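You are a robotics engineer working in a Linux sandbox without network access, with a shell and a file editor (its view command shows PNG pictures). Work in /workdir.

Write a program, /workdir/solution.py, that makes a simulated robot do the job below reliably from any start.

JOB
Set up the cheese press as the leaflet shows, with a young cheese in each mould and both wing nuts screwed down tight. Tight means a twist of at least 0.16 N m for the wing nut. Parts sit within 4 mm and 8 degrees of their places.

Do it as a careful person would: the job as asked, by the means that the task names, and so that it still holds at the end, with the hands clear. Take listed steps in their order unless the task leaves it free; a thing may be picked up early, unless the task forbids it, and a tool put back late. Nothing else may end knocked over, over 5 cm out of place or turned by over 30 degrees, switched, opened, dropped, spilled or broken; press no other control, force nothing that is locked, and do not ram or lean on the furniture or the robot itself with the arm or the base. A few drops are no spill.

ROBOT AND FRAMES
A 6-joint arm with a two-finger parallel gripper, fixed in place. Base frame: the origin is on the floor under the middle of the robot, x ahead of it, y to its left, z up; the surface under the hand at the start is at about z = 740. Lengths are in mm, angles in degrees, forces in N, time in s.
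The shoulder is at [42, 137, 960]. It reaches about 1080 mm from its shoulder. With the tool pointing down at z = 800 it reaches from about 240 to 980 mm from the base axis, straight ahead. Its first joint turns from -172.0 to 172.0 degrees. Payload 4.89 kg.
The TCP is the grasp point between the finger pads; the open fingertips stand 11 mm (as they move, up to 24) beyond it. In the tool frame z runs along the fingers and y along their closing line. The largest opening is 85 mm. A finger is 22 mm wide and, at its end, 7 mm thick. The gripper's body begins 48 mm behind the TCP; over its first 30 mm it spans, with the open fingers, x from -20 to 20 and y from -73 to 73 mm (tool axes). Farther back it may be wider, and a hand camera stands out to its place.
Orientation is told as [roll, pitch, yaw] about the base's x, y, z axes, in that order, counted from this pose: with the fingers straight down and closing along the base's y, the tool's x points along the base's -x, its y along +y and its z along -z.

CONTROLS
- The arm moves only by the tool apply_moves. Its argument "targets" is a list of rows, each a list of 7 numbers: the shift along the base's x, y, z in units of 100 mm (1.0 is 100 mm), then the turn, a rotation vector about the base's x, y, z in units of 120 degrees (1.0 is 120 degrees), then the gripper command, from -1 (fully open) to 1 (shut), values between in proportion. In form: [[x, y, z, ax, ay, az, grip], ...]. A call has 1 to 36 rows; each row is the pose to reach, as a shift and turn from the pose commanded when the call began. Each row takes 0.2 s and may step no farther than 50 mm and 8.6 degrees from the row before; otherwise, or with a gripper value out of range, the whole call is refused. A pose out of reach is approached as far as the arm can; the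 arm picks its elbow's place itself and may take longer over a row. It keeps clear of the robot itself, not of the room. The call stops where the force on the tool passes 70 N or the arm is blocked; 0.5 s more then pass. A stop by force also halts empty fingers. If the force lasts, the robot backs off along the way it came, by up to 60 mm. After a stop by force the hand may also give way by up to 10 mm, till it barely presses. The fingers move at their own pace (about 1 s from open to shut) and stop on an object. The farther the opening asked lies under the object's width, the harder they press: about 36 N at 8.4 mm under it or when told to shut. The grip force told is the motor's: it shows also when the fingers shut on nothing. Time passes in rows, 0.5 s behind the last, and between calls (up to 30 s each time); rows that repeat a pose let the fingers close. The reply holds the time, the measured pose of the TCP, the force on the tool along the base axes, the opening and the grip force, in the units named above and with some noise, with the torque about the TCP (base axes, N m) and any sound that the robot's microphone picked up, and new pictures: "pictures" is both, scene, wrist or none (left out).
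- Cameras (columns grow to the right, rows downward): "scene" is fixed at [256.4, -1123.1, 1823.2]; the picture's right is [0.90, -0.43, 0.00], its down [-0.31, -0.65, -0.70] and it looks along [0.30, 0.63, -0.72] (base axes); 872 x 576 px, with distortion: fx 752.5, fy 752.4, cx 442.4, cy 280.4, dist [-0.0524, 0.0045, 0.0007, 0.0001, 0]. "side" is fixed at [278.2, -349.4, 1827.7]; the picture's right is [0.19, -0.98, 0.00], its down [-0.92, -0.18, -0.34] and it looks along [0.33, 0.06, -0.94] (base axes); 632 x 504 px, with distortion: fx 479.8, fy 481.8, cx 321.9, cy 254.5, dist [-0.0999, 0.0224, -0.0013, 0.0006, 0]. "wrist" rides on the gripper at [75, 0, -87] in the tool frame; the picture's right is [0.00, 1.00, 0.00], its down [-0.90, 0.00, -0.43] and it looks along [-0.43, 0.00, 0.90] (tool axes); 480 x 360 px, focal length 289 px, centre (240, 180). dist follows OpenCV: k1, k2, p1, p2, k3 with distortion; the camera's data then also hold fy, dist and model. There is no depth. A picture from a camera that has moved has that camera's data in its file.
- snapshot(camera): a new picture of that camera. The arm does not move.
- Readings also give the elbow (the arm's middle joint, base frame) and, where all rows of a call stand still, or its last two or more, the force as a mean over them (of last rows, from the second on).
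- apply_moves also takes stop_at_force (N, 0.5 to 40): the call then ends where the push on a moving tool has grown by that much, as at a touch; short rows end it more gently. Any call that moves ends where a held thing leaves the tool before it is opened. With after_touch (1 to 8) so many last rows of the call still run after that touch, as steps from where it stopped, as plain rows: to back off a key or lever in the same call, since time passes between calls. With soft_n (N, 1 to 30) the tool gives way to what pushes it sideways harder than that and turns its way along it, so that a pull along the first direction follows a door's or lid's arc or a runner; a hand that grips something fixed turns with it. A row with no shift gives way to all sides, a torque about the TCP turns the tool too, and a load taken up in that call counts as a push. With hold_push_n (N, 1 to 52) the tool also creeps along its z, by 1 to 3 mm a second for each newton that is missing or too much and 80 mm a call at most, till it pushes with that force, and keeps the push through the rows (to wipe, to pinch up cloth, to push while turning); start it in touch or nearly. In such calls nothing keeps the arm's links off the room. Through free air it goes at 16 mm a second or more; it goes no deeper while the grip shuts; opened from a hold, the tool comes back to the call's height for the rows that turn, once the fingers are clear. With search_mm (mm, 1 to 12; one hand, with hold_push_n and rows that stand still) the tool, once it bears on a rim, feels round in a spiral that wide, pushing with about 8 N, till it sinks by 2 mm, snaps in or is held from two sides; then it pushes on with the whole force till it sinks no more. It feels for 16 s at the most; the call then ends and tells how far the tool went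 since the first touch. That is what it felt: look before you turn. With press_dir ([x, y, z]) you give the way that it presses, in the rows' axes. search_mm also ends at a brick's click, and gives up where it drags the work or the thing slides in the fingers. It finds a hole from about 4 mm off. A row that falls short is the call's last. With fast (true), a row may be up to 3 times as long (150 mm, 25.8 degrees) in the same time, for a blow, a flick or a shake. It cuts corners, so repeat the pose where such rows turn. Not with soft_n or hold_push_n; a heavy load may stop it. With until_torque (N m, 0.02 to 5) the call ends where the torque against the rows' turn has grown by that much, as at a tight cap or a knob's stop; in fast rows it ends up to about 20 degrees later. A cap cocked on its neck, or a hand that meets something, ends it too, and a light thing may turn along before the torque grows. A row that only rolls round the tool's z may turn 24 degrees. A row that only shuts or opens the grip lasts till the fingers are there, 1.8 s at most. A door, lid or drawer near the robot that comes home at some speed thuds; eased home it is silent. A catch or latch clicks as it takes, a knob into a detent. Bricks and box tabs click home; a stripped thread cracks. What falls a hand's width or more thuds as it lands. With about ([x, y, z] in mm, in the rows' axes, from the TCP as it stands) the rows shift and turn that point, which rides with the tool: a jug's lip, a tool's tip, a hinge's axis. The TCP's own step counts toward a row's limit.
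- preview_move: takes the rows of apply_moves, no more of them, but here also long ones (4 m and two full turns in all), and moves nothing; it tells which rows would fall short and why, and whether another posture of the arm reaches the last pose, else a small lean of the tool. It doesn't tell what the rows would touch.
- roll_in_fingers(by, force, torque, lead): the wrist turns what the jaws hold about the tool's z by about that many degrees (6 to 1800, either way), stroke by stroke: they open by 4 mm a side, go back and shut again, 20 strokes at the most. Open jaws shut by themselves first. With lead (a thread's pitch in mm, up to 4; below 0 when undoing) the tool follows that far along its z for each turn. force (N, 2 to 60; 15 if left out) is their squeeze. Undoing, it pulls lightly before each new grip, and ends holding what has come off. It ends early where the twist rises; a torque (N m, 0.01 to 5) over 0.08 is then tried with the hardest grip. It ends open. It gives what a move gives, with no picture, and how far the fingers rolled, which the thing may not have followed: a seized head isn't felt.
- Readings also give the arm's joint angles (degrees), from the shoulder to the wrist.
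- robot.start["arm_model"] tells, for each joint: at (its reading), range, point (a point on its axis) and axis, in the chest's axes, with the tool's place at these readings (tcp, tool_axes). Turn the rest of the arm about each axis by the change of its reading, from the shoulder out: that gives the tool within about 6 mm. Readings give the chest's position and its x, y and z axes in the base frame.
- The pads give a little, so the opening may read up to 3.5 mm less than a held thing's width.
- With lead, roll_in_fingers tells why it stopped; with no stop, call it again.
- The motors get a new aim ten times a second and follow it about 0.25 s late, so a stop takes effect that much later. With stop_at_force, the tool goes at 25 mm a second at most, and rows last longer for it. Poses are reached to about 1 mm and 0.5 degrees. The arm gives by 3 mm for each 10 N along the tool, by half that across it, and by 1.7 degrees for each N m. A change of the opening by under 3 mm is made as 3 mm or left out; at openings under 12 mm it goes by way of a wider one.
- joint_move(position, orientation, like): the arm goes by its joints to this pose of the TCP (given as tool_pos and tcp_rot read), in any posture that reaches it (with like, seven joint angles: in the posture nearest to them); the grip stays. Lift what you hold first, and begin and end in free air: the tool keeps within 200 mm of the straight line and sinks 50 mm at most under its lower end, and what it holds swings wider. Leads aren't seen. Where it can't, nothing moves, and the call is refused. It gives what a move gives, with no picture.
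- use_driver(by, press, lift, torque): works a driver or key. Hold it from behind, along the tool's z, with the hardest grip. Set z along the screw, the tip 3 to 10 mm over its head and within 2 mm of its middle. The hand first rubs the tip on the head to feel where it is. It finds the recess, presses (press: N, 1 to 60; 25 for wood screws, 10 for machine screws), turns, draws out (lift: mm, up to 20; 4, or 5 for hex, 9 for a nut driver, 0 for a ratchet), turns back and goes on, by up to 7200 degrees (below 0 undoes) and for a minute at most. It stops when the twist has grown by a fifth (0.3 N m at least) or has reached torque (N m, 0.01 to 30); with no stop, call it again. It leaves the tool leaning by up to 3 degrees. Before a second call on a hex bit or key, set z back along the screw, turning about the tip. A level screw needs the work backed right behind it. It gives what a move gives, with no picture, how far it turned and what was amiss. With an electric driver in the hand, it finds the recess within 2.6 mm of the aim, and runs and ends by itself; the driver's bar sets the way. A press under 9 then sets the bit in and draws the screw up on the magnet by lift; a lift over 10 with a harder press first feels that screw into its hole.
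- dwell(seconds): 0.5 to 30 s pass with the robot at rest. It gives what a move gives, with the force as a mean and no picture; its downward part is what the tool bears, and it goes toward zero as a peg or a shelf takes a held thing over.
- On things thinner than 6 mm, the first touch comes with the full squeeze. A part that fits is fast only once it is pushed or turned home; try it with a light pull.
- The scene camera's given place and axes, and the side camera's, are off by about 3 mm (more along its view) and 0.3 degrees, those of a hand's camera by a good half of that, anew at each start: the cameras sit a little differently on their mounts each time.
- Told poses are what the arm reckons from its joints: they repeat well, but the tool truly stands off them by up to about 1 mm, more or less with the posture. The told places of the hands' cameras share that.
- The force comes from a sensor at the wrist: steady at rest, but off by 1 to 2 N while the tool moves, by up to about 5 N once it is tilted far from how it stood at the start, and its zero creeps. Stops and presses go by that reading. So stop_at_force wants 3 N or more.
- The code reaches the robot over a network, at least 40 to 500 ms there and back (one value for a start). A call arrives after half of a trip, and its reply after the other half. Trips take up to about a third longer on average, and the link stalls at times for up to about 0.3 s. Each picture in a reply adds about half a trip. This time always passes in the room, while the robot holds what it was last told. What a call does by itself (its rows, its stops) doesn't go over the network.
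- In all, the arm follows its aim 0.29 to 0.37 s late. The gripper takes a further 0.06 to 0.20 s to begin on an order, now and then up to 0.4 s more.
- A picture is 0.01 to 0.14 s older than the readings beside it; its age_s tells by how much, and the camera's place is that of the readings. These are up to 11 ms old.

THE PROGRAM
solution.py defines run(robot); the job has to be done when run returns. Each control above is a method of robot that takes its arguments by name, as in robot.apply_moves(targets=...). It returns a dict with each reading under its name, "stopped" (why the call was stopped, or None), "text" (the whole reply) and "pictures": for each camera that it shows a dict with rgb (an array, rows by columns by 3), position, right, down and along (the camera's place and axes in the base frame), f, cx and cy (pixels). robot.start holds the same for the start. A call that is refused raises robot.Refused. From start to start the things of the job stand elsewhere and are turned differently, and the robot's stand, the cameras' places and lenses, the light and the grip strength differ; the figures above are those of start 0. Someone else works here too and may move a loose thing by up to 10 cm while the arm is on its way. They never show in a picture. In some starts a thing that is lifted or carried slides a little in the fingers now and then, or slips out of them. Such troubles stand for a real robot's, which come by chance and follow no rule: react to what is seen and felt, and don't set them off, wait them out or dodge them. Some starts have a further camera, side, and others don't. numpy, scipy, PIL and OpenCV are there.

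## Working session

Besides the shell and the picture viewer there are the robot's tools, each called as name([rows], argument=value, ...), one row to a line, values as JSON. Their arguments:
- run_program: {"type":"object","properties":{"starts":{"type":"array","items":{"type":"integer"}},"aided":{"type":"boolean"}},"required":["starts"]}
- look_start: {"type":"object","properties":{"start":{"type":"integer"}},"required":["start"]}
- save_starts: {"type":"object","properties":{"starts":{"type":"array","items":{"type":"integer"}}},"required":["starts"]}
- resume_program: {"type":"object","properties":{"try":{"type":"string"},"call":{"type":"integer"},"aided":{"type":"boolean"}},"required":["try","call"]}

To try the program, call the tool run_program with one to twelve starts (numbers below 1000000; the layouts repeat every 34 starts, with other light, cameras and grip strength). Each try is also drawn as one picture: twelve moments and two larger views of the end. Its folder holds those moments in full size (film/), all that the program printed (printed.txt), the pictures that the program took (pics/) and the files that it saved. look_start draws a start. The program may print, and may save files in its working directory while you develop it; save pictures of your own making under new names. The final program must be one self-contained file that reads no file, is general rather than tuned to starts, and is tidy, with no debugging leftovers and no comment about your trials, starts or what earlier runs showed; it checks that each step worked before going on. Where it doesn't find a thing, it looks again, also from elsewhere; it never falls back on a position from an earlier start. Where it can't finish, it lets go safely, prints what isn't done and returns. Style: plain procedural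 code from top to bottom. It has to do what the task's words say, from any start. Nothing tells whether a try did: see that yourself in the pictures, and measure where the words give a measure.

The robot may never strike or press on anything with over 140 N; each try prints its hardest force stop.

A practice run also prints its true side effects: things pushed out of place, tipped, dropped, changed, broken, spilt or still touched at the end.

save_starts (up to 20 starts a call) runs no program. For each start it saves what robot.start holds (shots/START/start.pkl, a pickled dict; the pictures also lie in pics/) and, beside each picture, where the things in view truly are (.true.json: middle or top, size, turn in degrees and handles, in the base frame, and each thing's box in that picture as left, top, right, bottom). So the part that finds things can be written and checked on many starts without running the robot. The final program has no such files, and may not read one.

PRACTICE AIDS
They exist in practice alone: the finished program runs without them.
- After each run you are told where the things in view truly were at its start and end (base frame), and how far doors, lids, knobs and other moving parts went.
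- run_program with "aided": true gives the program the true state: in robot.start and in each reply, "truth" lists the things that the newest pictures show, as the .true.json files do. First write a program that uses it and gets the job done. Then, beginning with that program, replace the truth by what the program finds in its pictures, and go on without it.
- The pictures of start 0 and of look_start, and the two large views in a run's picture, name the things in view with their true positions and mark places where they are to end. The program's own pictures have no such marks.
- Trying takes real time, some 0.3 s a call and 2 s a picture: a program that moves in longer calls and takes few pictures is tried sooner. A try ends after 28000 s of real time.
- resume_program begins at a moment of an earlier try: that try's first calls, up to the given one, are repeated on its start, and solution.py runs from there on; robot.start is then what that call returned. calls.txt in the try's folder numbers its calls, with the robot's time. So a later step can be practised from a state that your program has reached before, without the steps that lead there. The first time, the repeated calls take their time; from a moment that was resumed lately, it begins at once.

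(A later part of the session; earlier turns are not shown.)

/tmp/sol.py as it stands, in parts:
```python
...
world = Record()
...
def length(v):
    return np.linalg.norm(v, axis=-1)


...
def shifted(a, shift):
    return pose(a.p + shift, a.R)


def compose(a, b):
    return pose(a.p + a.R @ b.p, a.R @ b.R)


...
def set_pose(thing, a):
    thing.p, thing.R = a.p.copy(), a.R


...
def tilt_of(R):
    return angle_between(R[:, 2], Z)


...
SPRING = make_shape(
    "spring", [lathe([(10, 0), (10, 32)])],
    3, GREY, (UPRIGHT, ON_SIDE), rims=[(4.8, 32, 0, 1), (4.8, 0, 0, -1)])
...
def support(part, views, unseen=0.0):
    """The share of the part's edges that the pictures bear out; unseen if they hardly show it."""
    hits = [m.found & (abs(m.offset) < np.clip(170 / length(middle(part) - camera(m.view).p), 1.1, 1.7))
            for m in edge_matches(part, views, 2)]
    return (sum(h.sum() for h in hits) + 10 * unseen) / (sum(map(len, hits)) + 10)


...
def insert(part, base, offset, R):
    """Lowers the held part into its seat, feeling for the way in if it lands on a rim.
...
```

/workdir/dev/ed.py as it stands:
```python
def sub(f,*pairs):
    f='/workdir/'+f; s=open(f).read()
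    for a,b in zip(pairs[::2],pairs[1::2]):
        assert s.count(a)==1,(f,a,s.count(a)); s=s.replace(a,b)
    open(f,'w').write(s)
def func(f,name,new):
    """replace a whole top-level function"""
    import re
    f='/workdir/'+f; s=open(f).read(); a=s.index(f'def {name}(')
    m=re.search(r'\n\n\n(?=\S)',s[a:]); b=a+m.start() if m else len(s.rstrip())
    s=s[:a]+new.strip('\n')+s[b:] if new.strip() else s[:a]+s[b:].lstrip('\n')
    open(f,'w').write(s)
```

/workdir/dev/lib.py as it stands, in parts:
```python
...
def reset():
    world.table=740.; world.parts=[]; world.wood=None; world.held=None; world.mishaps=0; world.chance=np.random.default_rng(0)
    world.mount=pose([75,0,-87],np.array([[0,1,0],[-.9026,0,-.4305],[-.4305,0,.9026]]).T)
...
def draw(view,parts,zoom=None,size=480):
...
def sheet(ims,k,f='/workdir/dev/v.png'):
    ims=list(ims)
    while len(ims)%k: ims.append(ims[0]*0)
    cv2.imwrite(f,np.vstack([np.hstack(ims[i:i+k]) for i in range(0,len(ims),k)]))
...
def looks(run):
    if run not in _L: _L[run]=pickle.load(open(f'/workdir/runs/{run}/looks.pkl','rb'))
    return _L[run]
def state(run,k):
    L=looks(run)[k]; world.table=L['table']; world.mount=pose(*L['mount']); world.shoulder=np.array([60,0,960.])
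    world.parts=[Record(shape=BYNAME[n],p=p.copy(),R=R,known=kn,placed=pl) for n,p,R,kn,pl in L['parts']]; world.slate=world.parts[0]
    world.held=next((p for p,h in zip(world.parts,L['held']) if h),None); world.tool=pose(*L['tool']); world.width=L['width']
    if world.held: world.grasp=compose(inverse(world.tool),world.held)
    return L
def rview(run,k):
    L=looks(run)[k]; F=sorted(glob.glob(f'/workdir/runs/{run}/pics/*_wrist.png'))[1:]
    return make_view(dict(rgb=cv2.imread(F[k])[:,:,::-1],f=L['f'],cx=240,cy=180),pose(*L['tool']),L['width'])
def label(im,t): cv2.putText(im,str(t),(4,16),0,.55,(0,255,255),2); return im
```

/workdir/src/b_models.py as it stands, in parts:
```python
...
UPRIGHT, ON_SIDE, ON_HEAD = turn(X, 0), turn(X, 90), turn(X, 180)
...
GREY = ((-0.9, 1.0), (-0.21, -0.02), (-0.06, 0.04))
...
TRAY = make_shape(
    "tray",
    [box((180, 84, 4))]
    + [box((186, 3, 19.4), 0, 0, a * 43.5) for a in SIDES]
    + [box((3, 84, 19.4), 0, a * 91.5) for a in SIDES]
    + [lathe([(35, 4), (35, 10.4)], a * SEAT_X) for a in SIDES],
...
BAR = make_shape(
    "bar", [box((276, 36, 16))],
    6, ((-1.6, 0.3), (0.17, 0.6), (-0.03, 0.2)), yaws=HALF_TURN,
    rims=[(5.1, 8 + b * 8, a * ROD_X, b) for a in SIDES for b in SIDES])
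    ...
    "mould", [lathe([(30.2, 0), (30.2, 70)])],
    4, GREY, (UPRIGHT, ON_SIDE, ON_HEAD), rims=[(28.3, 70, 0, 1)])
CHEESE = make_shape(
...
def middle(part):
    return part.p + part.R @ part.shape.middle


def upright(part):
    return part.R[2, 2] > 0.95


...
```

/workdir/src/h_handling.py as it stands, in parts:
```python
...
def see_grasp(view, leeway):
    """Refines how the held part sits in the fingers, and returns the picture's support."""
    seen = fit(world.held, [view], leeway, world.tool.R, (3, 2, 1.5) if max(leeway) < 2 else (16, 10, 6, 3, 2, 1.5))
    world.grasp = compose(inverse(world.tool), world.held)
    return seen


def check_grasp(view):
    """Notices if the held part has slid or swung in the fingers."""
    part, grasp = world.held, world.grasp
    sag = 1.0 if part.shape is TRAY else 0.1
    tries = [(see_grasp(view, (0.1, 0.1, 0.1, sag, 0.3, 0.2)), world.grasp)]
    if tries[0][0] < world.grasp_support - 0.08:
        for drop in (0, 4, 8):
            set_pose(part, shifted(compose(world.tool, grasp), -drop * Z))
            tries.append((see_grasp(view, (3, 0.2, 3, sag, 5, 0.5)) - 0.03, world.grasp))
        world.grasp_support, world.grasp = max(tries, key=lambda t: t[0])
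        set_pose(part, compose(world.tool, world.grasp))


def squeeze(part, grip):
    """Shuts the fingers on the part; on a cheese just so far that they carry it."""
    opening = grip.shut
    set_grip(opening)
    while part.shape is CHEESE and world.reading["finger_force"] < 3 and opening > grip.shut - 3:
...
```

run_program(starts=[52,3], aided=true)

```text
start 52: the program ran to its end; ended at 80 s after 39 calls; force stops 0; side effects: none; picture: runs/020_start52/film.png
truly, at the start (base frame, mm): cheese press slate middle [739.0, 376.0, 834.0], turned -91.0 degrees; whey tray middle [559.0, 412.0, 750.0], turned 102.0 degrees; cheese mould middle [734.0, 660.0, 775.0], turned 170.0 degrees; young cheese middle [538.0, 577.0, 760.0], turned -42.0 degrees; beech follower middle [923.0, 600.0, 768.0], turned 63.0 degrees; press spring middle [608.0, 624.0, 756.0], turned -22.0 degrees; cheese mould middle [745.0, 21.0, 775.0], turned 81.0 degrees; young cheese middle [756.0, 152.0, 760.0], turned -76.0 degrees; beech follower middle [615.0, 22.0, 768.0], turned 10.0 degrees; press spring middle [583.0, 194.0, 756.0], turned 72.0 degrees; oak press bar middle [839.0, 365.0, 748.0], turned -89.0 degrees; wing nut middle [964.0, 357.0, 749.0], turned 104.0 degrees; wing nut middle [474.0, 141.0, 749.0], turned 169.0 degrees
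truly, at the end (base frame, mm): cheese press slate middle [739.0, 376.0, 834.0], turned -91.0 degrees; whey tray middle [559.0, 412.0, 750.0], turned 102.0 degrees; cheese mould middle [734.0, 660.0, 775.0], turned 170.0 degrees; young cheese middle [538.0, 577.0, 760.0], turned -42.0 degrees; beech follower middle [923.0, 600.0, 768.0], turned 63.0 degrees; press spring middle [608.0, 624.0, 756.0], turned -22.0 degrees; cheese mould middle [745.0, 21.0, 775.0], turned 81.0 degrees; young cheese middle [756.0, 152.0, 760.0], turned -76.0 degrees; beech follower middle [615.0, 22.0, 768.0], turned 10.0 degrees; press spring middle [583.0, 194.0, 756.0], turned 72.0 degrees; oak press bar middle [878.0, 361.0, 748.0], turned -93.0 degrees; wing nut middle [964.0, 357.0, 749.0], turned 104.0 degrees; wing nut middle [475.0, 154.0, 749.0], turned 170.0 degrees
bar 4 True [-2.3, 0.9, 3.6] None
  if moved: err [-0.8, 1.2, 0.2] tilt 0.0/0 dyaw 0.7
bar 8 True [-4.7, 1.0, 7.9] None
  if moved: err [1.6, 1.4, 0.2] tilt 0.0/0 dyaw 2.6
wing nut 4 True [0.1, -1.5, 2.8] None
  if moved: err [1.7, 6.4, 0.9] tilt 90.0/90 dyaw -0.1
sim 79.8 cpu 11

start 3: the program ran to its end; ended at 92 s after 39 calls; force stops 0; side effects: none; picture: runs/020_start3/film.png
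truly, at the start (base frame, mm): cheese press slate middle [725.0, 315.0, 834.0], turned -86.0 degrees; whey tray middle [501.0, 260.0, 750.0], turned 18.0 degrees; cheese mould middle [945.0, 489.0, 775.0], turned -28.0 degrees; young cheese middle [523.0, 490.0, 760.0], turned 122.0 degrees; beech follower middle [615.0, 524.0, 768.0], turned -8.0 degrees; press spring middle [606.0, 435.0, 756.0], turned -102.0 degrees; cheese mould middle [593.0, 40.0, 775.0], turned 6.0 degrees; young cheese middle [703.0, -20.0, 760.0], turned -2.0 degrees; beech follower middle [510.0, -18.0, 768.0], turned -96.0 degrees; press spring middle [925.0, 285.0, 756.0], turned -21.0 degrees; oak press bar middle [838.0, 300.0, 748.0], turned -90.0 degrees; wing nut middle [574.0, 628.0, 749.0], turned -79.0 degrees; wing nut middle [709.0, 93.0, 749.0], turned 6.0 degrees
truly, at the end (base frame, mm): cheese press slate middle [725.0, 315.0, 834.0], turned -86.0 degrees; whey tray middle [501.0, 260.0, 750.0], turned 18.0 degrees; cheese mould middle [945.0, 489.0, 775.0], turned -28.0 degrees; young cheese middle [523.0, 490.0, 760.0], turned 122.0 degrees; beech follower middle [615.0, 524.0, 768.0], turned -8.0 degrees; press spring middle [606.0, 435.0, 756.0], turned -102.0 degrees; cheese mould middle [593.0, 40.0, 775.0], turned 6.0 degrees; young cheese middle [703.0, -20.0, 760.0], turned -2.0 degrees; beech follower middle [510.0, -18.0, 768.0], turned -96.0 degrees; press spring middle [925.0, 285.0, 756.0], turned -21.0 degrees; oak press bar middle [876.0, 296.0, 748.0], turned -91.0 degrees; wing nut middle [558.0, 623.0, 749.0], turned -79.0 degrees; wing nut middle [709.0, 93.0, 749.0], turned 6.0 degrees
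bar 4 True [-2.8, -0.1, 4.8] None
  if moved: err [1.2, -1.2, -0.3] tilt 0.0/0 dyaw -0.3
bar 8 True [-4.3, 0.8, 8.6] None
  if moved: err [1.2, -0.7, -0.3] tilt 0.0/0 dyaw 0.8
wing nut 4 True [2.6, 0.5, 5.0] None
  if moved: err [-3.1, 1.3, 0.4] tilt 90.0/90 dyaw -1.5
sim 91.4 cpu 12
```

```bash
cd /workdir; grep -n -v '^    [0-9]' runs/019_start65/log.txt | cut -c1-190 | grep -B3 -A22 'spring has left' | head -60; echo; grep -n -B32 'fit wing nut v3 \[0.5' runs/019_start63/log.txt | grep -v LOOK | cut -c1-210 | grep -v 'n[0-9][0-9] \[' | head -60
```

```text
482:  fit spring v1 [1.5, 1.5, 0, 0, 0, 0] s=0.74 moved [-0.0, -0.4, 0.0] [0.0, 0.0, 0.0] at [590.5, 167.7, 739.7] err [-0.5, -0.3, -0.3] tilt 0.0/0
485:  fit spring v1 [1, 0.5, 0.1, 0.3, 0.3, 1] s=0.79 moved [-0.1, 0.2, -0.0] [-0.0, 0.0, 0.0] at [590.0, 168.0, 739.7] err [0.0, -1.0, -0.3] tilt 0.2/0
487:insert spring slate   cpu 33
489:!! insert the spring has left the fingers
490:!! put_in the spring has left the fingers
491:recover cpu 33
500:  detect spring [([612.8, 162.6, 749.7], 83, 90)]
501:put_in spring slate  cpu 35
502:take spring tilt15 c20 cpu 36
505:  fit spring v1 [4.0, 4.0, 0, 0, 0, 8] s=0.40 moved [-3.4, 0.3, 0.0] [-0.0, -0.0, 3.4] at [609.3, 162.0, 749.7] err [-2.7, 0.0, 0.7] tilt 90.0/90
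506:  fit spring v1 [4.0, 4.0, 0, 0, 0, 8] s=0.40 moved [-3.3, 0.3, 0.0] [0.0, 0.0, 3.4] at [609.3, 162.0, 749.7] err [-2.7, 0.1, 0.7] tilt 90.0/90
507:!! take the spring is not where it was
508:!! put_in the spring is not where it was
509:recover cpu 36
518:put_in spring slate  cpu 36
519:take spring tilt15 c20 cpu 36
523:  fit spring v1 [4.0, 4.0, 0, 0, 0, 8] s=0.41 moved [-3.1, 0.0, 0.0] [-0.0, -0.0, 2.3] at [609.6, 162.0, 749.7] err [-2.5, -0.2, 0.7] tilt 90.0/90
524:  fit spring v1 [4.0, 4.0, 0, 0, 0, 8] s=0.41 moved [-3.1, 0.0, 0.0] [-0.0, -0.0, 2.3] at [609.6, 162.0, 749.7] err [-2.5, -0.2, 0.7] tilt 90.0/90
525:!! take the spring is not where it was
526:!! put_in the spring is not where it was
527:recover cpu 36
536:put_in spring slate  cpu 36
537:take spring tilt-45 c29 cpu 36
540:  fit spring v1 [4.0, 4.0, 0, 0, 0, 8] s=0.58 moved [-0.4, 0.5, 0.0] [-0.0, -0.0, 2.4] at [612.3, 162.5, 749.7] err [0.3, 0.3, 0.7] tilt 90.0/90
541:  fit spring v1 [4.0, 4.0, 0, 0, 0, 8] s=0.60 moved [-0.3, 0.3, 0.0] [0.0, 0.0, 2.0] at [612.4, 162.4, 749.7] err [0.3, 0.1, 0.7] tilt 90.0/90
544:  lower short 0.4
546:  fit spring v1 [1.5, 1.5, 0, 0, 0, 8] s=0.45 moved [-0.2, 0.3, 0.0] [-0.0, -0.0, -1.3] at [612.2, 163.0, 749.7] err [0.1, 0.3, 0.7] tilt 90.0/90

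628-    391 t815.2 n1 [754.3, 67.9, 947.5] [0.2, -0.2, -15.8] F [0.6, 0.3, -0.3] T 0.17 w 17.5 25.8 
629-    392 t816.4 n0 secon=0.5 [754.3, 67.9, 947.5] [0.1, -0.2, -16.0] F [0.8, 0.0, 0.0] T 0.17 w 17.5 25.9 
630-    393 t817.7 n0 secon=0.5 [754.3, 67.9, 947.5] [0.1, -0.2, -16.0] F [0.6, 0.5, 0.0] T 0.16 w 17.5 25.3 
631-    394 t819.0 n0 secon=0.5 [754.3, 67.9, 947.5] [0.1, -0.2, -16.0] F [0.5, 0.5, 0.1] T 0.15 w 17.5 26.0 
632-    395 t820.1 n1 [754.3, 67.9, 947.5] [0.1, -0.2, -18.7] F [0.1, 0.0, 0.2] T 0.29 w 17.5 26.0 
633-    396 t821.3 n0 secon=0.5 [754.3, 67.9, 947.5] [0.1, -0.2, -18.7] F [-0.1, 0.2, 0.1] T 0.25 w 17.5 25.7 
634-    397 t822.5 n0 secon=0.5 [754.3, 67.9, 947.5] [0.1, -0.2, -18.7] F [0.0, 0.2, -0.1] T 0.26 w 17.5 25.6 
635-    398 t823.8 n0 secon=0.5 [754.3, 67.9, 947.5] [0.1, -0.2, -18.7] F [0.1, 0.1, -0.1] T 0.22 w 17.5 25.5 
636-    399 t824.8 n1 [754.3, 67.9, 947.5] [0.1, -0.2, -21.7] F [-0.1, -0.4, -0.4] T 0.33 w 17.8 26.3 
637-    400 t826.1 n0 secon=0.5 [754.3, 67.9, 947.5] [0.1, -0.2, -21.8] F [0.2, -0.2, -0.4] T 0.28 w 17.8 25.6 
638-    401 t827.3 n0 secon=0.5 [754.3, 67.9, 947.5] [0.1, -0.2, -21.9] F [0.0, -0.3, -0.2] T 0.22 w 17.8 25.7 
639-    402 t828.6 n0 secon=0.5 [754.3, 67.9, 947.5] [0.1, -0.2, -22.0] F [0.1, -0.3, -0.5] T 0.2 w 17.8 25.8 
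640-    403 t829.6 n1 [754.3, 67.9, 947.5] [0.0, -0.2, -24.5] F [-0.4, -0.3, -0.5] T 0.35 w 17.8 25.6 
641-    404 t830.9 n0 secon=0.5 [754.3, 67.9, 947.5] [0.1, -0.2, -24.5] F [-0.2, -0.1, -0.6] T 0.33 w 17.8 26.4 
642-    405 t832.1 n0 secon=0.5 [754.3, 67.9, 947.5] [0.2, -0.3, -24.6] F [-0.2, -0.6, -0.4] T 0.27 w 17.8 25.7 
643-    406 t833.5 n0 secon=0.5 [754.3, 67.9, 947.5] [0.2, -0.3, -24.6] F [-0.4, -0.6, -0.7] T 0.25 w 17.8 25.2 
644-    407 t834.6 n1 [754.2, 67.9, 947.4] [0.2, -0.3, -27.7] F [0.1, 0.1, -1.0] T 0.31 w 18.5 26.0 
645-    408 t835.8 n0 secon=0.5 [754.2, 67.9, 947.4] [0.2, -0.3, -27.8] F [0.1, 0.4, -0.7] T 0.27 w 18.5 25.4 
646-    409 t837.1 n0 secon=0.5 [754.2, 67.9, 947.4] [0.2, -0.3, -27.8] F [0.1, 0.2, -0.9] T 0.26 w 18.5 26.5 
647-    410 t838.4 n0 secon=0.5 [754.2, 67.9, 947.4] [0.2, -0.3, -27.9] F [0.4, 0.5, -1.0] T 0.27 w 18.5 25.9 
648-    411 t839.4 n1 [754.1, 68.0, 947.4] [0.2, -0.3, -30.2] F [-0.5, 0.1, -0.1] T 0.57 w 18.5 25.6 
649-    412 t840.7 n0 secon=0.5 [754.1, 68.0, 947.4] [0.2, -0.3, -30.2] F [-0.8, 0.2, -0.4] T 0.58 w 18.5 25.8 
650-    413 t842.0 n0 secon=0.5 [754.1, 68.0, 947.5] [0.2, -0.3, -30.2] F [-0.4, 0.1, -0.4] T 0.58 w 18.5 25.9 
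651-    414 t843.2 n0 secon=0.5 [754.1, 68.0, 947.5] [0.2, -0.3, -30.2] F [-0.8, 0.1, -0.3] T 0.56 w 18.5 26.2 
652-    415 t845.1 n2 [754.1, 68.0, 947.4] [0.2, -0.3, -31.2] F [-0.4, 0.5, -0.4] T 0.04 w 54.9 0.1 
653-    416 t847.0 n5 [754.0, 68.0, 1012.4] [0.2, -0.3, -31.2] F [-0.2, 0.4, -0.8] T 0.01 w 54.9 0.0 
654-    417 t849.1 n6 [760.9, 57.9, 1007.0] [0.2, -0.2, -53.6] F [0.3, 0.5, -0.7] T 0.03 w 54.9 0.0 
660:  fit wing nut v3 [0.5, 0.5, 3, 0, 0, 20] s=0.60 moved [0.1, -0.4, -0.2] [0.0, -0.0, 19.4] at [754.2, 68.0, 918.9] err [0.2, 0.0, 0.2] tilt 0.1/0 dyaw -11.5
--
737-    497 t1041.0 n0 secon=0.5 [763.2, 299.7, 948.4] [0.1, -0.1, 19.7] F [0.1, 0.4, 0.3] T 0.14 w 17.5 25.7 
738-    498 t1042.1 n1 [763.2, 299.7, 948.4] [0.1, -0.1, 16.7] F [-0.1, 0.6, 0.0] T 0.21 w 17.5 26.1 
739-    499 t1043.3 n0 secon=0.5 [763.2, 299.7, 948.4] [0.1, -0.1, 16.7] F [0.2, 0.5, -0.1] T 0.2 w 17.5 25.3 
740-    500 t1044.6 n0 secon=0.5 [763.2, 299.7, 948.4] [0.1, -0.1, 16.7] F [-0.2, 0.5, -0.1] T 0.19 w 17.5 25.3 
741-    501 t1045.8 n0 secon=0.5 [763.2, 299.7, 948.4] [0.1, -0.1, 16.7] F [0.0, 0.7, 0.1] T 0.19 w 17.5 26.1 
742-    502 t1046.9 n1 [763.2, 299.7, 948.4] [0.1, -0.1, 13.8] F [0.3, 0.3, 0.0] T 0.24 w 17.5 25.6 
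743-    503 t1048.2 n0 secon=0.5 [763.2, 299.7, 948.4] [0.1, -0.1, 13.8] F [0.2, 0.2, 0.1] T 0.21 w 17.5 25.7 
744-    504 t1049.5 n0 secon=0.5 [763.2, 299.7, 948.4] [0.1, -0.1, 13.8] F [0.4, 0.4, 0.2] T 0.22 w 17.5 26.1 
745-    505 t1050.8 n0 secon=0.5 [763.2, 299.7, 948.4] [0.1, -0.1, 13.8] F [0.4, -0.1, 0.1] T 0.19 w 17.5 25.9 
746-    506 t1051.8 n1 [763.2, 299.7, 948.4] [0.1, -0.1, 11.0] F [-0.7, 0.6, -0.4] T 0.24 w 17.5 26.1 
747-    507 t1053.7 n2 [763.2, 299.7, 948.4] [0.1, -0.1, 10.5] F [-0.5, 0.6, -0.4] T 0.01 w 54.9 0.1 
748-    508 t1055.7 n2 [763.2, 299.7, 948.4] [0.1, -0.1, 10.5] F [-0.9, 0.4, -0.8] T 0.04 w 17.5 26.0 
749-    509 t1056.8 n18 until=0.11 [763.2, 299.7, 948.3] [0.1, -0.1, 9.5] F [-0.4, 0.3, -0.5] T -0.21 w 17.5 26.1 stopped in row 2: the torque grew by the amount asked; the commanded pose is now the measured on
750-    510 t1058.1 n0 secon=0.5 [763.2, 299.7, 948.3] [0.1, -0.1, 9.8] F [0.2, 0.4, -0.3] T -0.18 w 17.5 25.4 
751-    511 t1059.4 n0 secon=0.5 [763.2, 299.7, 948.3] [0.1, -0.1, 9.8] F [-0.2, 0.2, -0.2] T -0.21 w 17.5 26.1 
752-    512 t1060.6 n0 secon=0.5 [763.2, 299.7, 948.3] [0.1, -0.1, 9.8] F [0.0, 0.4, -0.4] T -0.14 w 17.5 26.1 
753-    513 t1061.7 n1 [763.2, 299.7, 948.3] [0.1, -0.1, 7.4] F [0.0, -0.4, 0.1] T 0.16 w 17.5 25.8 
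754-    514 t1063.0 n0 secon=0.5 [763.2, 299.7, 948.3] [0.1, -0.1, 7.4] F [0.1, -0.2, 0.1] T 0.16 w 17.5 25.6 
755-    515 t1064.2 n0 secon=0.5 [763.2, 299.7, 948.3] [0.1, -0.1, 7.4] F [-0.2, -0.4, 0.1] T 0.15 w 17.5 25.9 
756-    516 t1065.7 n0 secon=0.5 [763.2, 299.7, 948.3] [0.1, -0.1, 7.4] F [0.0, -0.1, 0.1] T 0.15 w 17.5 25.6 
757-    517 t1066.8 n1 [763.2, 299.7, 948.3] [0.1, -0.1, 4.8] F [-0.3, 0.1, 0.3] T 0.3 w 17.8 26.3 
758-    518 t1068.0 n0 secon=0.5 [763.2, 299.7, 948.3] [0.1, -0.1, 4.8] F [-0.4, 0.2, 0.0] T 0.28 w 17.8 25.6 
759-    519 t1069.3 n0 secon=0.5 [763.2, 299.7, 948.3] [0.1, -0.1, 4.8] F [-0.5, -0.1, 0.1] T 0.26 w 17.8 25.5 
760-    520 t1070.5 n0 secon=0.5 [763.2, 299.7, 948.3] [0.1, -0.1, 4.7] F [-0.6, 0.0, 0.1] T 0.22 w 17.8 25.0 
761-    521 t1072.4 n2 [763.2, 299.7, 948.3] [0.1, -0.1, 4.2] F [-0.3, 0.3, -0.1] T 0.0 w 54.9 0.1 
762-    522 t1074.3 n5 [763.0, 300.1, 1013.7] [0.1, -0.1, 4.2] F [0.0, 0.9, -0.4] T 0.02 w 54.9 0.1 
763-    523 t1077.0 n9 [773.3, 292.6, 1006.9] [0.0, 0.0, -36.1] F [-0.1, 0.3, -0.4] T 0.03 w 54.9 0.0 
769:  fit wing nut v3 [0.5, 0.5, 3, 0, 0, 20] s=0.88 moved [-0.1, -0.4, 0.0] [-0.0, 0.0, 24.9] at [763.0, 299.9, 919.1] err [0.0, -0.1, 0.4] tilt 0.0/0 dyaw -0.2
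```

```bash
cd /workdir; grep -n -B12 'cheese has left' runs/01[39]*/log.txt | grep -v '!! put_in' | cut -c1-230 | grep -v 'fit\|LOOK' | head -40; echo; grep -h -A1 'fit cheese v1 \[1, 0.5' runs/019*/log.txt | grep -v fit | cut -c1-150
```

```text
runs/013_start2/log.txt-52-    33 t73.4 n3 [804.7, 557.9, 830.1] [0.0, 15.1, -103.3] F [0.5, 0.3, 0.5] T 0.01 w 65.3 0.1 
runs/013_start2/log.txt-53-    34 t76.7 n13 stop_=5 [804.4, 557.2, 785.9] [0.0, 15.1, -103.3] F [0.4, 0.4, 0.6] T 0.01 w 65.3 0.0 
runs/013_start2/log.txt-54-  lower short 0.7
runs/013_start2/log.txt-57-    36 t78.3 n2 [804.4, 557.2, 785.9] [0.0, 15.1, -103.3] F [0.4, 0.6, 0.8] T 0.0 w 50.0 1.7 
runs/013_start2/log.txt-58-    37 t79.6 n2 [804.4, 557.2, 785.9] [0.0, 15.1, -103.3] F [0.5, 0.4, 0.7] T 0.0 w 54.1 0.2 
runs/013_start2/log.txt-59-    38 t80.8 n2 [804.4, 557.2, 786.0] [0.0, 15.1, -103.3] F [0.3, 0.3, 0.7] T 0.0 w 49.6 5.3 
runs/013_start2/log.txt-62-    40 t82.2 n3 [804.4, 557.5, 816.0] [0.1, 15.1, -103.3] F [0.9, 0.4, 0.3] T 0.0 w 47.9 0.0 
runs/013_start2/log.txt:63:!! take the cheese has left the fingers
--
runs/013_start3/log.txt-325-    193 t428.0 n13 stop_=5 [523.0, 489.6, 784.8] [0.0, 0.0, 76.5] F [0.4, -0.1, 0.1] T 0.0 w 65.6 0.2 
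runs/013_start3/log.txt-326-  lower short -0.1
runs/013_start3/log.txt-329-    195 t430.4 n2 [523.0, 489.6, 784.9] [0.0, 0.0, 76.5] F [0.5, -0.3, 0.3] T 0.0 w 49.5 2.8 
runs/013_start3/log.txt-330-    196 t432.0 n2 [523.0, 489.6, 784.9] [0.0, 0.0, 76.5] F [0.3, -0.3, 0.1] T 0.0 w 54.3 0.0 
runs/013_start3/log.txt-331-    197 t433.6 n2 [523.0, 489.6, 784.9] [0.0, 0.0, 76.5] F [-0.1, -0.1, 0.2] T 0.01 w 49.5 2.8 
runs/013_start3/log.txt-332-    198 t435.2 n2 [523.0, 489.6, 784.9] [0.0, 0.0, 76.5] F [0.4, -0.4, 0.4] T 0.0 w 53.7 0.1 
runs/013_start3/log.txt-333-    199 t436.8 n2 [523.0, 489.6, 784.9] [0.0, 0.0, 76.5] F [0.3, -0.5, 0.2] T 0.0 w 49.5 5.7 
runs/013_start3/log.txt-336-    201 t439.1 n3 [522.9, 489.5, 815.2] [0.0, 0.0, 76.5] F [0.3, -0.4, -0.3] T -0.01 w 47.5 0.1 stopped in row 3: the held thing left the tool; the commanded pose is now the measured one
runs/013_start3/log.txt:337:!! take the cheese has left the fingers
--
runs/019_start45/log.txt-226-    125 t249.5 n22 [641.3, 680.8, 849.9] [0.0, 0.0, 69.6] F [0.6, 1.1, -0.6] T 0.0 w 65.2 0.1 
runs/019_start45/log.txt-229-    127 t251.0 n3 [639.9, 683.0, 830.3] [0.0, 0.0, 69.6] F [-0.2, 0.8, 0.5] T 0.02 w 65.2 0.1 
runs/019_start45/log.txt-230-    128 t254.3 n13 stop_=5 [639.7, 682.8, 785.1] [0.0, 0.0, 69.6] F [0.1, 0.8, -0.2] T 0.0 w 65.2 0.1 
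runs/019_start45/log.txt-231-  lower short -0.0
runs/019_start45/log.txt-234-    130 t256.5 n2 [639.6, 682.8, 785.3] [0.0, 0.0, 69.6] F [0.1, 0.9, -0.2] T 0.0 w 50.1 3.2 stopped in row 2: the held thing left the tool; the commanded pose is now the measured one
runs/019_start45/log.txt-237-    132 t257.8 n3 [639.8, 682.9, 815.7] [-0.1, -0.1, 69.6] F [-0.1, 0.3, -0.7] T -0.01 w 49.6 1.1 stopped in row 3: the held thing left the tool; the commanded pose is now the measured one
runs/019_start45/log.txt:238:!! take the cheese has left the fingers

    117 t240.0 n3 [892.6, 26.3, 814.5] [0.1, 0.1, -28.3] F [-0.2, -0.2, -1.4] T -0.02 w 49.9 4.2 
--
    132 t267.9 n3 [595.9, -595.2, 814.6] [-0.1, 0.2, -78.0] F [-0.4, -0.3, -0.8] T -0.03 w 49.6 3.2 
--
    161 t311.2 n3 [808.0, -29.9, 814.2] [-0.1, 0.0, 27.6] F [-0.2, -0.1, -1.5] T 0.0 w 49.9 3.6 
--
    176 t338.4 n3 [790.8, 468.2, 814.2] [0.0, 0.1, 72.3] F [-0.9, -0.3, -0.8] T -0.01 w 50.6 4.4 
--
    132 t257.8 n3 [639.8, 682.9, 815.7] [-0.1, -0.1, 69.6] F [-0.1, 0.3, -0.7] T -0.01 w 49.6 1.1 stopped in row 3: the held thing left the tool; the 
--
    148 t282.9 n3 [641.0, 682.4, 815.4] [0.0, -0.1, -20.3] F [0.2, 1.0, -0.3] T -0.02 w 50.1 2.9 
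--
    165 t313.1 n3 [467.7, -12.2, 815.3] [-0.1, 0.0, -82.0] F [0.5, 1.0, -1.5] T -0.02 w 49.6 4.1 
--
    134 t247.9 n3 [545.8, -158.7, 814.5] [-0.1, 0.1, 2.1] F [-0.4, 0.1, -1.4] T -0.02 w 49.7 4.1 
--
    151 t277.4 n3 [810.0, 396.3, 814.6] [0.0, 0.0, 48.0] F [-0.1, -0.3, -1.3] T -0.03 w 49.7 5.5 
--
    201 t400.2 n3 [538.0, 576.7, 815.2] [0.0, 0.3, 50.2] F [-0.2, 0.0, -0.8] T 0.01 w 50.0 5.5 
--
    220 t431.6 n3 [756.5, 151.3, 815.5] [0.1, 0.2, 22.2] F [-0.1, 0.1, -1.0] T 0.02 w 49.6 6.0 
--
    70 t154.1 n3 [779.3, 601.9, 815.4] [-0.1, -16.2, 9.7] F [0.6, -0.7, -1.5] T 0.04 w 50.0 3.2 
--
    148 t306.4 n3 [559.9, -135.0, 815.4] [0.1, 0.1, 4.9] F [0.1, 0.1, -1.0] T 0.0 w 50.0 2.6 
--
    165 t340.2 n3 [733.9, 534.4, 815.6] [0.0, 0.0, 78.4] F [0.1, 0.4, -1.2] T -0.01 w 49.7 4.4 
--
    168 t376.8 n3 [780.4, -109.1, 814.7] [-0.1, 0.0, -58.6] F [-0.6, -0.2, -0.9] T 0.0 w 49.7 7.7 
--
    183 t409.8 n3 [612.7, 627.7, 814.5] [0.0, 0.3, -11.7] F [0.1, -0.3, -1.0] T -0.01 w 50.0 4.9 
```

```bash
cd /workdir; sed -n '489,548p' runs/019_start65/log.txt | grep LOOK | tr '\n' ' '; cd dev; OMP_NUM_THREADS=1 python3 - <<'E'
from lib import *
import re
run='019_start65'; ks=[int(l.split()[-1]) for l in open(f'/workdir/runs/{run}/log.txt').read().split('\n')[488:556] if 'LOOK' in l]; ims=[]
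for k in ks[:16]:
    reset(); state(run,k); v=rview(run,k); P=min([p for p in world.parts if p.shape is SPRING],key=lambda p:length(p.p[:2]-[612,162]))
    if k<ks[3]: state(run,ks[3]); P=min([p for p in world.parts if p.shape is SPRING],key=lambda p:length(p.p[:2]-[612,162]))
    ims.append(label(draw(v,[P],zoom=P,size=300),k))
sheet(ims,5)
E
```

```text
    262 LOOK 92     264 LOOK 93     266 LOOK 94     268 LOOK 95     272 LOOK 96     274 LOOK 97     276 LOOK 98     279 LOOK 99     283 LOOK 100     285 LOOK 101     287 LOOK 102     289 LOOK 103     292 LOOK 104     294 LOOK 105 
```

View /workdir/dev/v.png

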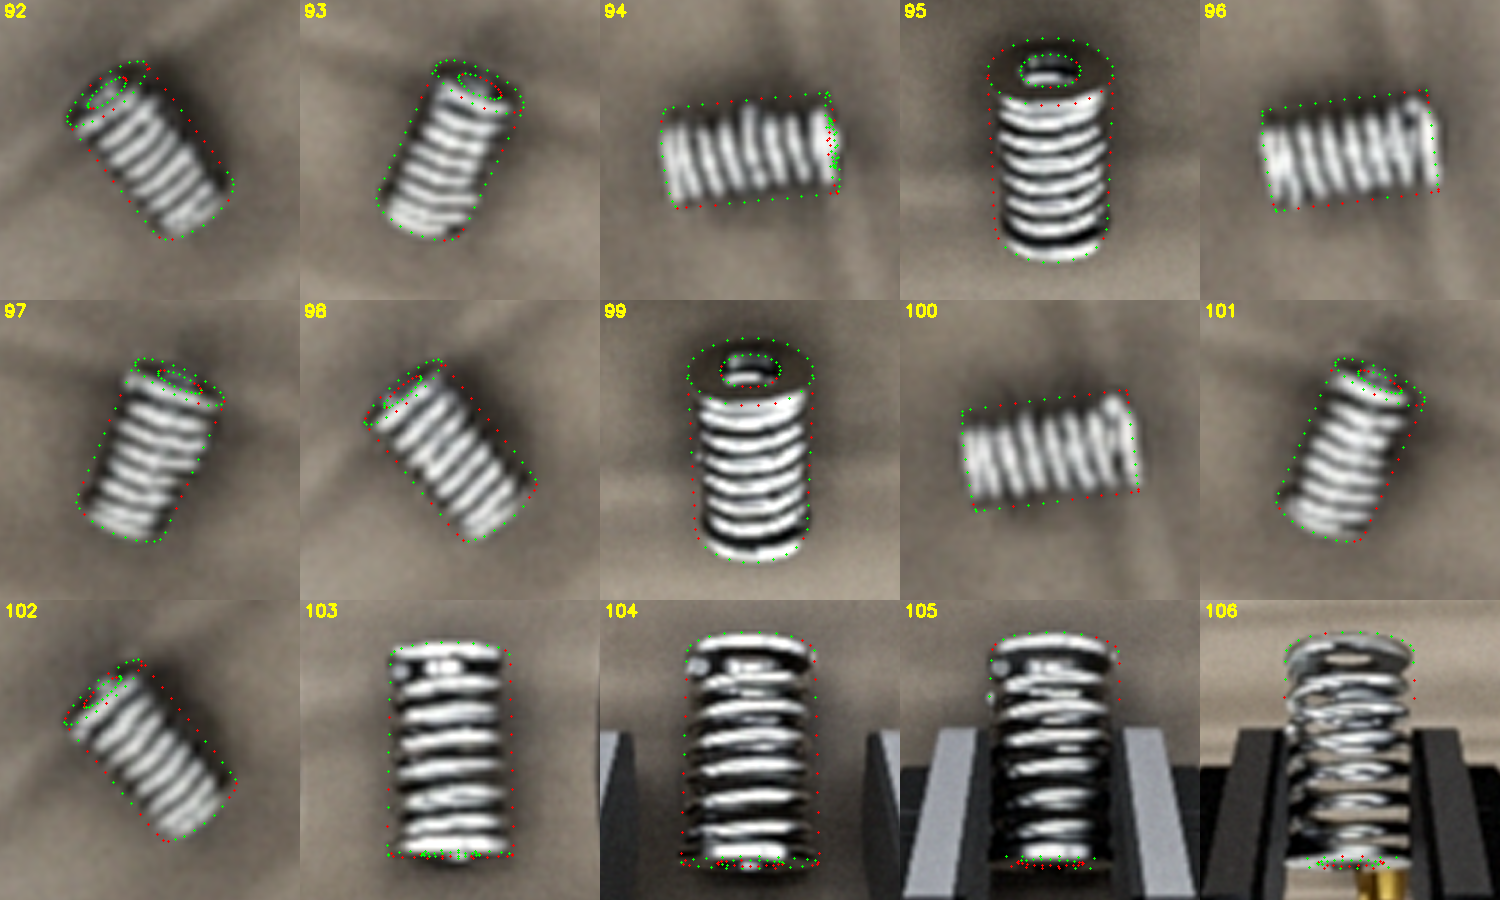

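```bash
cd /workdir; python3 - <<'E'
import sys; sys.path.insert(0,'dev')
from ed import *
sub('src/b_models.py','4, GREY, (UPRIGHT, ON_SIDE, ON_HEAD), rims=[(28.3, 70, 0, 1)])','4, GREY, (UPRIGHT, ON_SIDE), rims=[(28.3, 70, 0, 1)])')
func('src/h_handling.py','check_grasp','''
def check_grasp(view):
    """Notices if the held part has slid down or swung in the fingers."""
    part, before = world.held, compose(world.tool, world.grasp)
    sag = 1.0 if part.shape is TRAY else 0.1
    scores = []
    for drop in range(15):
        set_pose(part, shifted(before, -drop * Z))
        scores.append(support(part, [view]) - 0.06 * (drop > 0))
    drop = np.argmax(scores)
    set_pose(part, shifted(before, -drop * Z))
    tries = [(see_grasp(view, (0.5 if drop else 0.1, 0.1, 0.5 if drop else 0.1, sag, 0.3, 0.2)), world.grasp)]
    if tries[0][0] < world.grasp_support - 0.15:
        tries.append((see_grasp(view, (3, 0.2, 3, sag, 5, 0.5)) - 0.1, world.grasp))
    world.grasp = max(tries, key=lambda t: t[0])[1]
    set_pose(part, compose(world.tool, world.grasp))
''')
E
cd dev; cat > t15.py <<'E'
from lib import *
import os
rows=[]
for run in sorted(os.listdir('/workdir/runs')):
    if run<sys.argv[1] or not os.path.exists(f'/workdir/runs/{run}/looks.pkl'): continue
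    L=looks(run); first=True
    for k,l in enumerate(L):
        if not any(l['held']) or not l['truth']: first=True; continue
        reset(); state(run,k); part=world.held; n=part.shape.name
        c=[t for t in l['truth'] if t['name'].split()[-1]==n.split()[-1]]
        if not c: continue
        t=min(c,key=lambda t:length(np.array(t['centre'])-middle(part))); v=rview(run,k)
        if first:
            world.grasp_support=gs=see_grasp(v,(0.2 if part.shape is BAR else 1, 0.5, 0.1, 0.3 if upright(part) else 6, 0.3, 1)); first=False; continue
        world.grasp_support=gs; e0=middle(part)-t['centre']; s0=support(part,[v]); check_grasp(v); e1=middle(part)-t['centre']
        rows.append((n,length(e0),length(e1)))
        if length(e1-e0)>0.8 or length(e1)>2.5: print(run,k,n,e0.round(1),'->',e1.round(1),f's {gs:.2f} {s0:.2f} {support(part,[v]):.2f} tilt {tilt_of(part.R):.0f}/{t["tilt"]}')
print(len(rows))
E
OMP_NUM_THREADS=1 python3 t15.py 013
```

```text
013_start10 88 spring [ 2.7 -3.7 -6.7] -> [ 2.7 -3.7 -6.7] s 0.66 0.74 0.74 tilt 0/1
013_start10 89 spring [ 4.  -4.3 -7.4] -> [ 4.  -4.3 -7.4] s 0.66 0.57 0.58 tilt 0/5
013_start10 101 spring [  1.3  -5.9 -11.3] -> [  1.3  -5.9 -17.3] s 0.42 0.39 0.53 tilt 0/1
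013_start10 102 spring [  1.   -7.1 -13.9] -> [  1.   -7.1 -13.9] s 0.42 0.55 0.55 tilt 0/1
013_start10 103 spring [  1.4  -6.4 -13.8] -> [  1.4  -6.3 -13.8] s 0.42 0.55 0.55 tilt 0/1
013_start10 104 spring [  6.6  -6.  -12.5] -> [  6.6  -6.  -14.6] s 0.42 0.47 0.59 tilt 9/11
013_start10 105 spring [  8.8   2.6 -13.5] -> [  8.8   2.6 -13.6] s 0.42 0.55 0.55 tilt 9/12
013_start10 106 spring [  1.9   9.2 -13.3] -> [  1.9   9.2 -13.3] s 0.42 0.55 0.57 tilt 8/11
013_start10 107 spring [  0.9   8.1 -14.7] -> [  0.8   7.9 -16.8] s 0.42 0.49 0.63 tilt 0/3
014_start33 58 wing nut [ 0.3 -1.4 -2.4] -> [ 0.3 -1.4 -2.4] s 0.80 0.89 0.90 tilt 30/30
016_start24 32 wing nut [ 0.3  0.2 -0.7] -> [ 0.4  0.2 -1.6] s 0.72 0.76 0.79 tilt 32/32
017_start14 29 wing nut [-0.3  2.2 -2.7] -> [-0.3  2.1 -2.7] s 0.77 0.86 0.86 tilt 32/33
017_start14 41 wing nut [-0.4  1.8 -2.4] -> [-0.4  1.7 -2.4] s 0.78 0.85 0.86 tilt 32/33
017_start24 29 wing nut [ 0.3  0.9 -3.1] -> [ 0.2  0.9 -3.1] s 0.69 0.84 0.84 tilt 32/33
017_start24 41 wing nut [-0.3  0.5 -3.8] -> [-0.3  0.5 -3.8] s 0.72 0.84 0.84 tilt 32/33
017_start33 29 wing nut [ 0.1  0.8 -3.8] -> [ 0.1  0.8 -3.7] s 0.77 0.85 0.85 tilt 32/33
017_start7 29 wing nut [-0.1 -0.3 -3.1] -> [-0.1 -0.3 -3.1] s 0.70 0.83 0.83 tilt 32/33
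017_start7 41 wing nut [-0.4 -0.2 -2.6] -> [-0.3 -0.2 -2.6] s 0.63 0.82 0.83 tilt 32/33
019_start42 17 wing nut [ 0.6 -0.  -0.3] -> [ 0.5  0.  -1.3] s 0.71 0.47 0.62 tilt 90/86
019_start42 24 wing nut [ 0.2  0.1 -2.8] -> [ 0.3  0.1 -2.7] s 0.67 0.89 0.89 tilt 32/33
019_start42 36 wing nut [ 0.6  1.2 -3.3] -> [ 0.6  1.2 -3.3] s 0.73 0.88 0.88 tilt 32/33
019_start42 104 wing nut [-0.4  0.3 -2.4] -> [-0.4  0.4 -1.2] s 0.74 0.50 0.66 tilt 0/4
019_start47 44 wing nut [ 1.9 -6.   0.5] -> [ 1.9 -6.   0.5] s 0.29 0.29 0.29 tilt 90/92
019_start47 59 wing nut [-0.1 -0.2 -2.7] -> [-0.  -0.2 -2.7] s 0.64 0.82 0.84 tilt 32/33
019_start47 60 wing nut [ 1.8 -1.7 -1.7] -> [ 1.7 -1.6 -1.7] s 0.64 0.80 0.81 tilt 93/94
019_start47 61 wing nut [ 2.8 -0.6 -1.9] -> [ 2.8 -0.6 -2. ] s 0.64 0.82 0.81 tilt 93/94
019_start47 62 wing nut [ 1.2  1.2 -2.3] -> [ 1.2  1.2 -2.4] s 0.64 0.74 0.76 tilt 93/94
019_start47 68 wing nut [-1.2  0.2 -2.1] -> [-1.2  0.3 -5. ] s 0.00 0.39 0.55 tilt 32/33
019_start47 73 tray [-0.3 -0.6  3.6] -> [-0.3 -0.3 -0.6] s 0.64 0.32 0.67 tilt 0/1
019_start47 84 mould [ 1.2 -0.1  6.3] -> [ 0.8 -0.5  0.8] s 0.49 0.15 0.83 tilt 0/0
019_start47 85 mould [-0.2 -1.6  2.4] -> [-0.2 -1.6  2.4] s 0.49 0.64 0.65 tilt 0/1
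019_start47 86 mould [-0.4 -1.5  2.6] -> [-0.3 -1.5  2.6] s 0.49 0.65 0.65 tilt 0/0
019_start47 87 mould [ 0.6 -1.5  2.7] -> [ 0.6 -2.   1.7] s 0.49 0.37 0.67 tilt 0/1
019_start47 88 mould [ 0.1 -1.1  2. ] -> [-0.3 -1.3  1. ] s 0.49 0.44 0.67 tilt 1/2
019_start47 89 mould [ 0.4 -0.2  2.6] -> [ 0.1 -0.   1.6] s 0.49 0.50 0.68 tilt 0/2
019_start47 90 mould [0.1 0.1 2.6] -> [-0.3  0.4  1.7] s 0.49 0.35 0.68 tilt 0/2
019_start51 18 bar [-0.1 -0.5  5.1] -> [ 0.4 -0.5  1.7] s 0.86 0.39 0.74 tilt 3/5
019_start52 60 mould [0.  0.3 6.5] -> [-0.   0.3  0.9] s 0.89 0.34 0.86 tilt 0/0
019_start64 21 mould [1.6 0.1 3.4] -> [ 1.7  0.2 -0.5] s 0.15 0.22 0.50 tilt 0/5
019_start64 22 mould [2.9 1.9 1.8] -> [ 2.9  1.9 -7.1] s 0.15 0.19 0.43 tilt 22/20
019_start64 23 mould [ 2.7 -1.6  1.7] -> [ 2.7 -1.6 -6.2] s 0.15 0.18 0.36 tilt 22/20
019_start64 24 mould [ 0.5 -3.   1.3] -> [ 0.4 -3.  -4.6] s 0.15 0.16 0.32 tilt 22/19
019_start64 25 mould [ 0.  -1.4  2.4] -> [-0.3 -1.3  0.2] s 0.15 0.28 0.45 tilt 0/6
019_start64 26 mould [ 0.5 -2.   1.2] -> [ 0.4 -1.9 -2.8] s 0.15 0.25 0.32 tilt 22/20
019_start64 27 mould [ 2.1 -0.4  1.1] -> [ 2.1 -0.4 -6.8] s 0.15 0.16 0.28 tilt 22/20
019_start64 28 mould [1.3 2.  1. ] -> [ 1.3  2.  -6.9] s 0.15 0.23 0.31 tilt 22/20
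019_start64 29 mould [1.  1.6 2.1] -> [ 1.   1.5 -0. ] s 0.15 0.26 0.34 tilt 0/7
019_start64 30 mould [1.1 2.1 1.3] -> [1.1 2.  1.3] s 0.15 0.25 0.24 tilt 22/19
019_start64 31 mould [ 2.  -0.1  0.5] -> [ 2.1 -0.1 -8.4] s 0.15 0.24 0.31 tilt 22/20
019_start64 32 mould [ 1.  -1.8  1.1] -> [ 1.  -1.8 -2.8] s 0.15 0.21 0.32 tilt 22/20
019_start64 33 mould [ 2.1 -2.4  2.6] -> [ 2.1 -2.5 -0.4] s 0.15 0.18 0.30 tilt 0/8
019_start64 34 mould [ 2.1 -4.2  0.5] -> [ 2.3 -4.5 -5.3] s 0.15 0.14 0.27 tilt 22/23
019_start64 35 mould [ 6.9  0.6 -0.3] -> [ 7.2  0.6 -7.1] s 0.15 0.22 0.23 tilt 22/26
019_start64 36 mould [ 3.6  6.4 -0.3] -> [ 3.6  6.4 -0.3] s 0.15 0.22 0.21 tilt 22/26
019_start64 37 mould [0.3 6.5 2.8] -> [0.3 6.6 0.7] s 0.15 0.19 0.29 tilt 0/10
019_start64 38 mould [0.2 6.5 2.9] -> [0.2 6.5 2.9] s 0.15 0.25 0.25 tilt 0/10
019_start65 34 wing nut [-0.3  1.1 -2.8] -> [-0.2  1.  -3.8] s 0.68 0.59 0.79 tilt 32/33
019_start65 39 tray [0.7 0.4 3.6] -> [0.7 0.2 1.2] s 0.77 0.46 0.68 tilt 0/1
019_start65 45 mould [ 1.4  1.  -0.2] -> [ 0.3 -0.3  0.2] s 0.87 0.26 0.88 tilt 1/1
019_start65 70 follower [ 0.3 -0.5 10.3] -> [ 0.1 -0.3 -1.6] s 0.80 0.28 0.76 tilt 0/0
019_start65 126 wing nut [-0.4  0.1 -2.5] -> [-0.8  1.1 -2.7] s 0.72 0.44 0.68 tilt 3/4
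289
```

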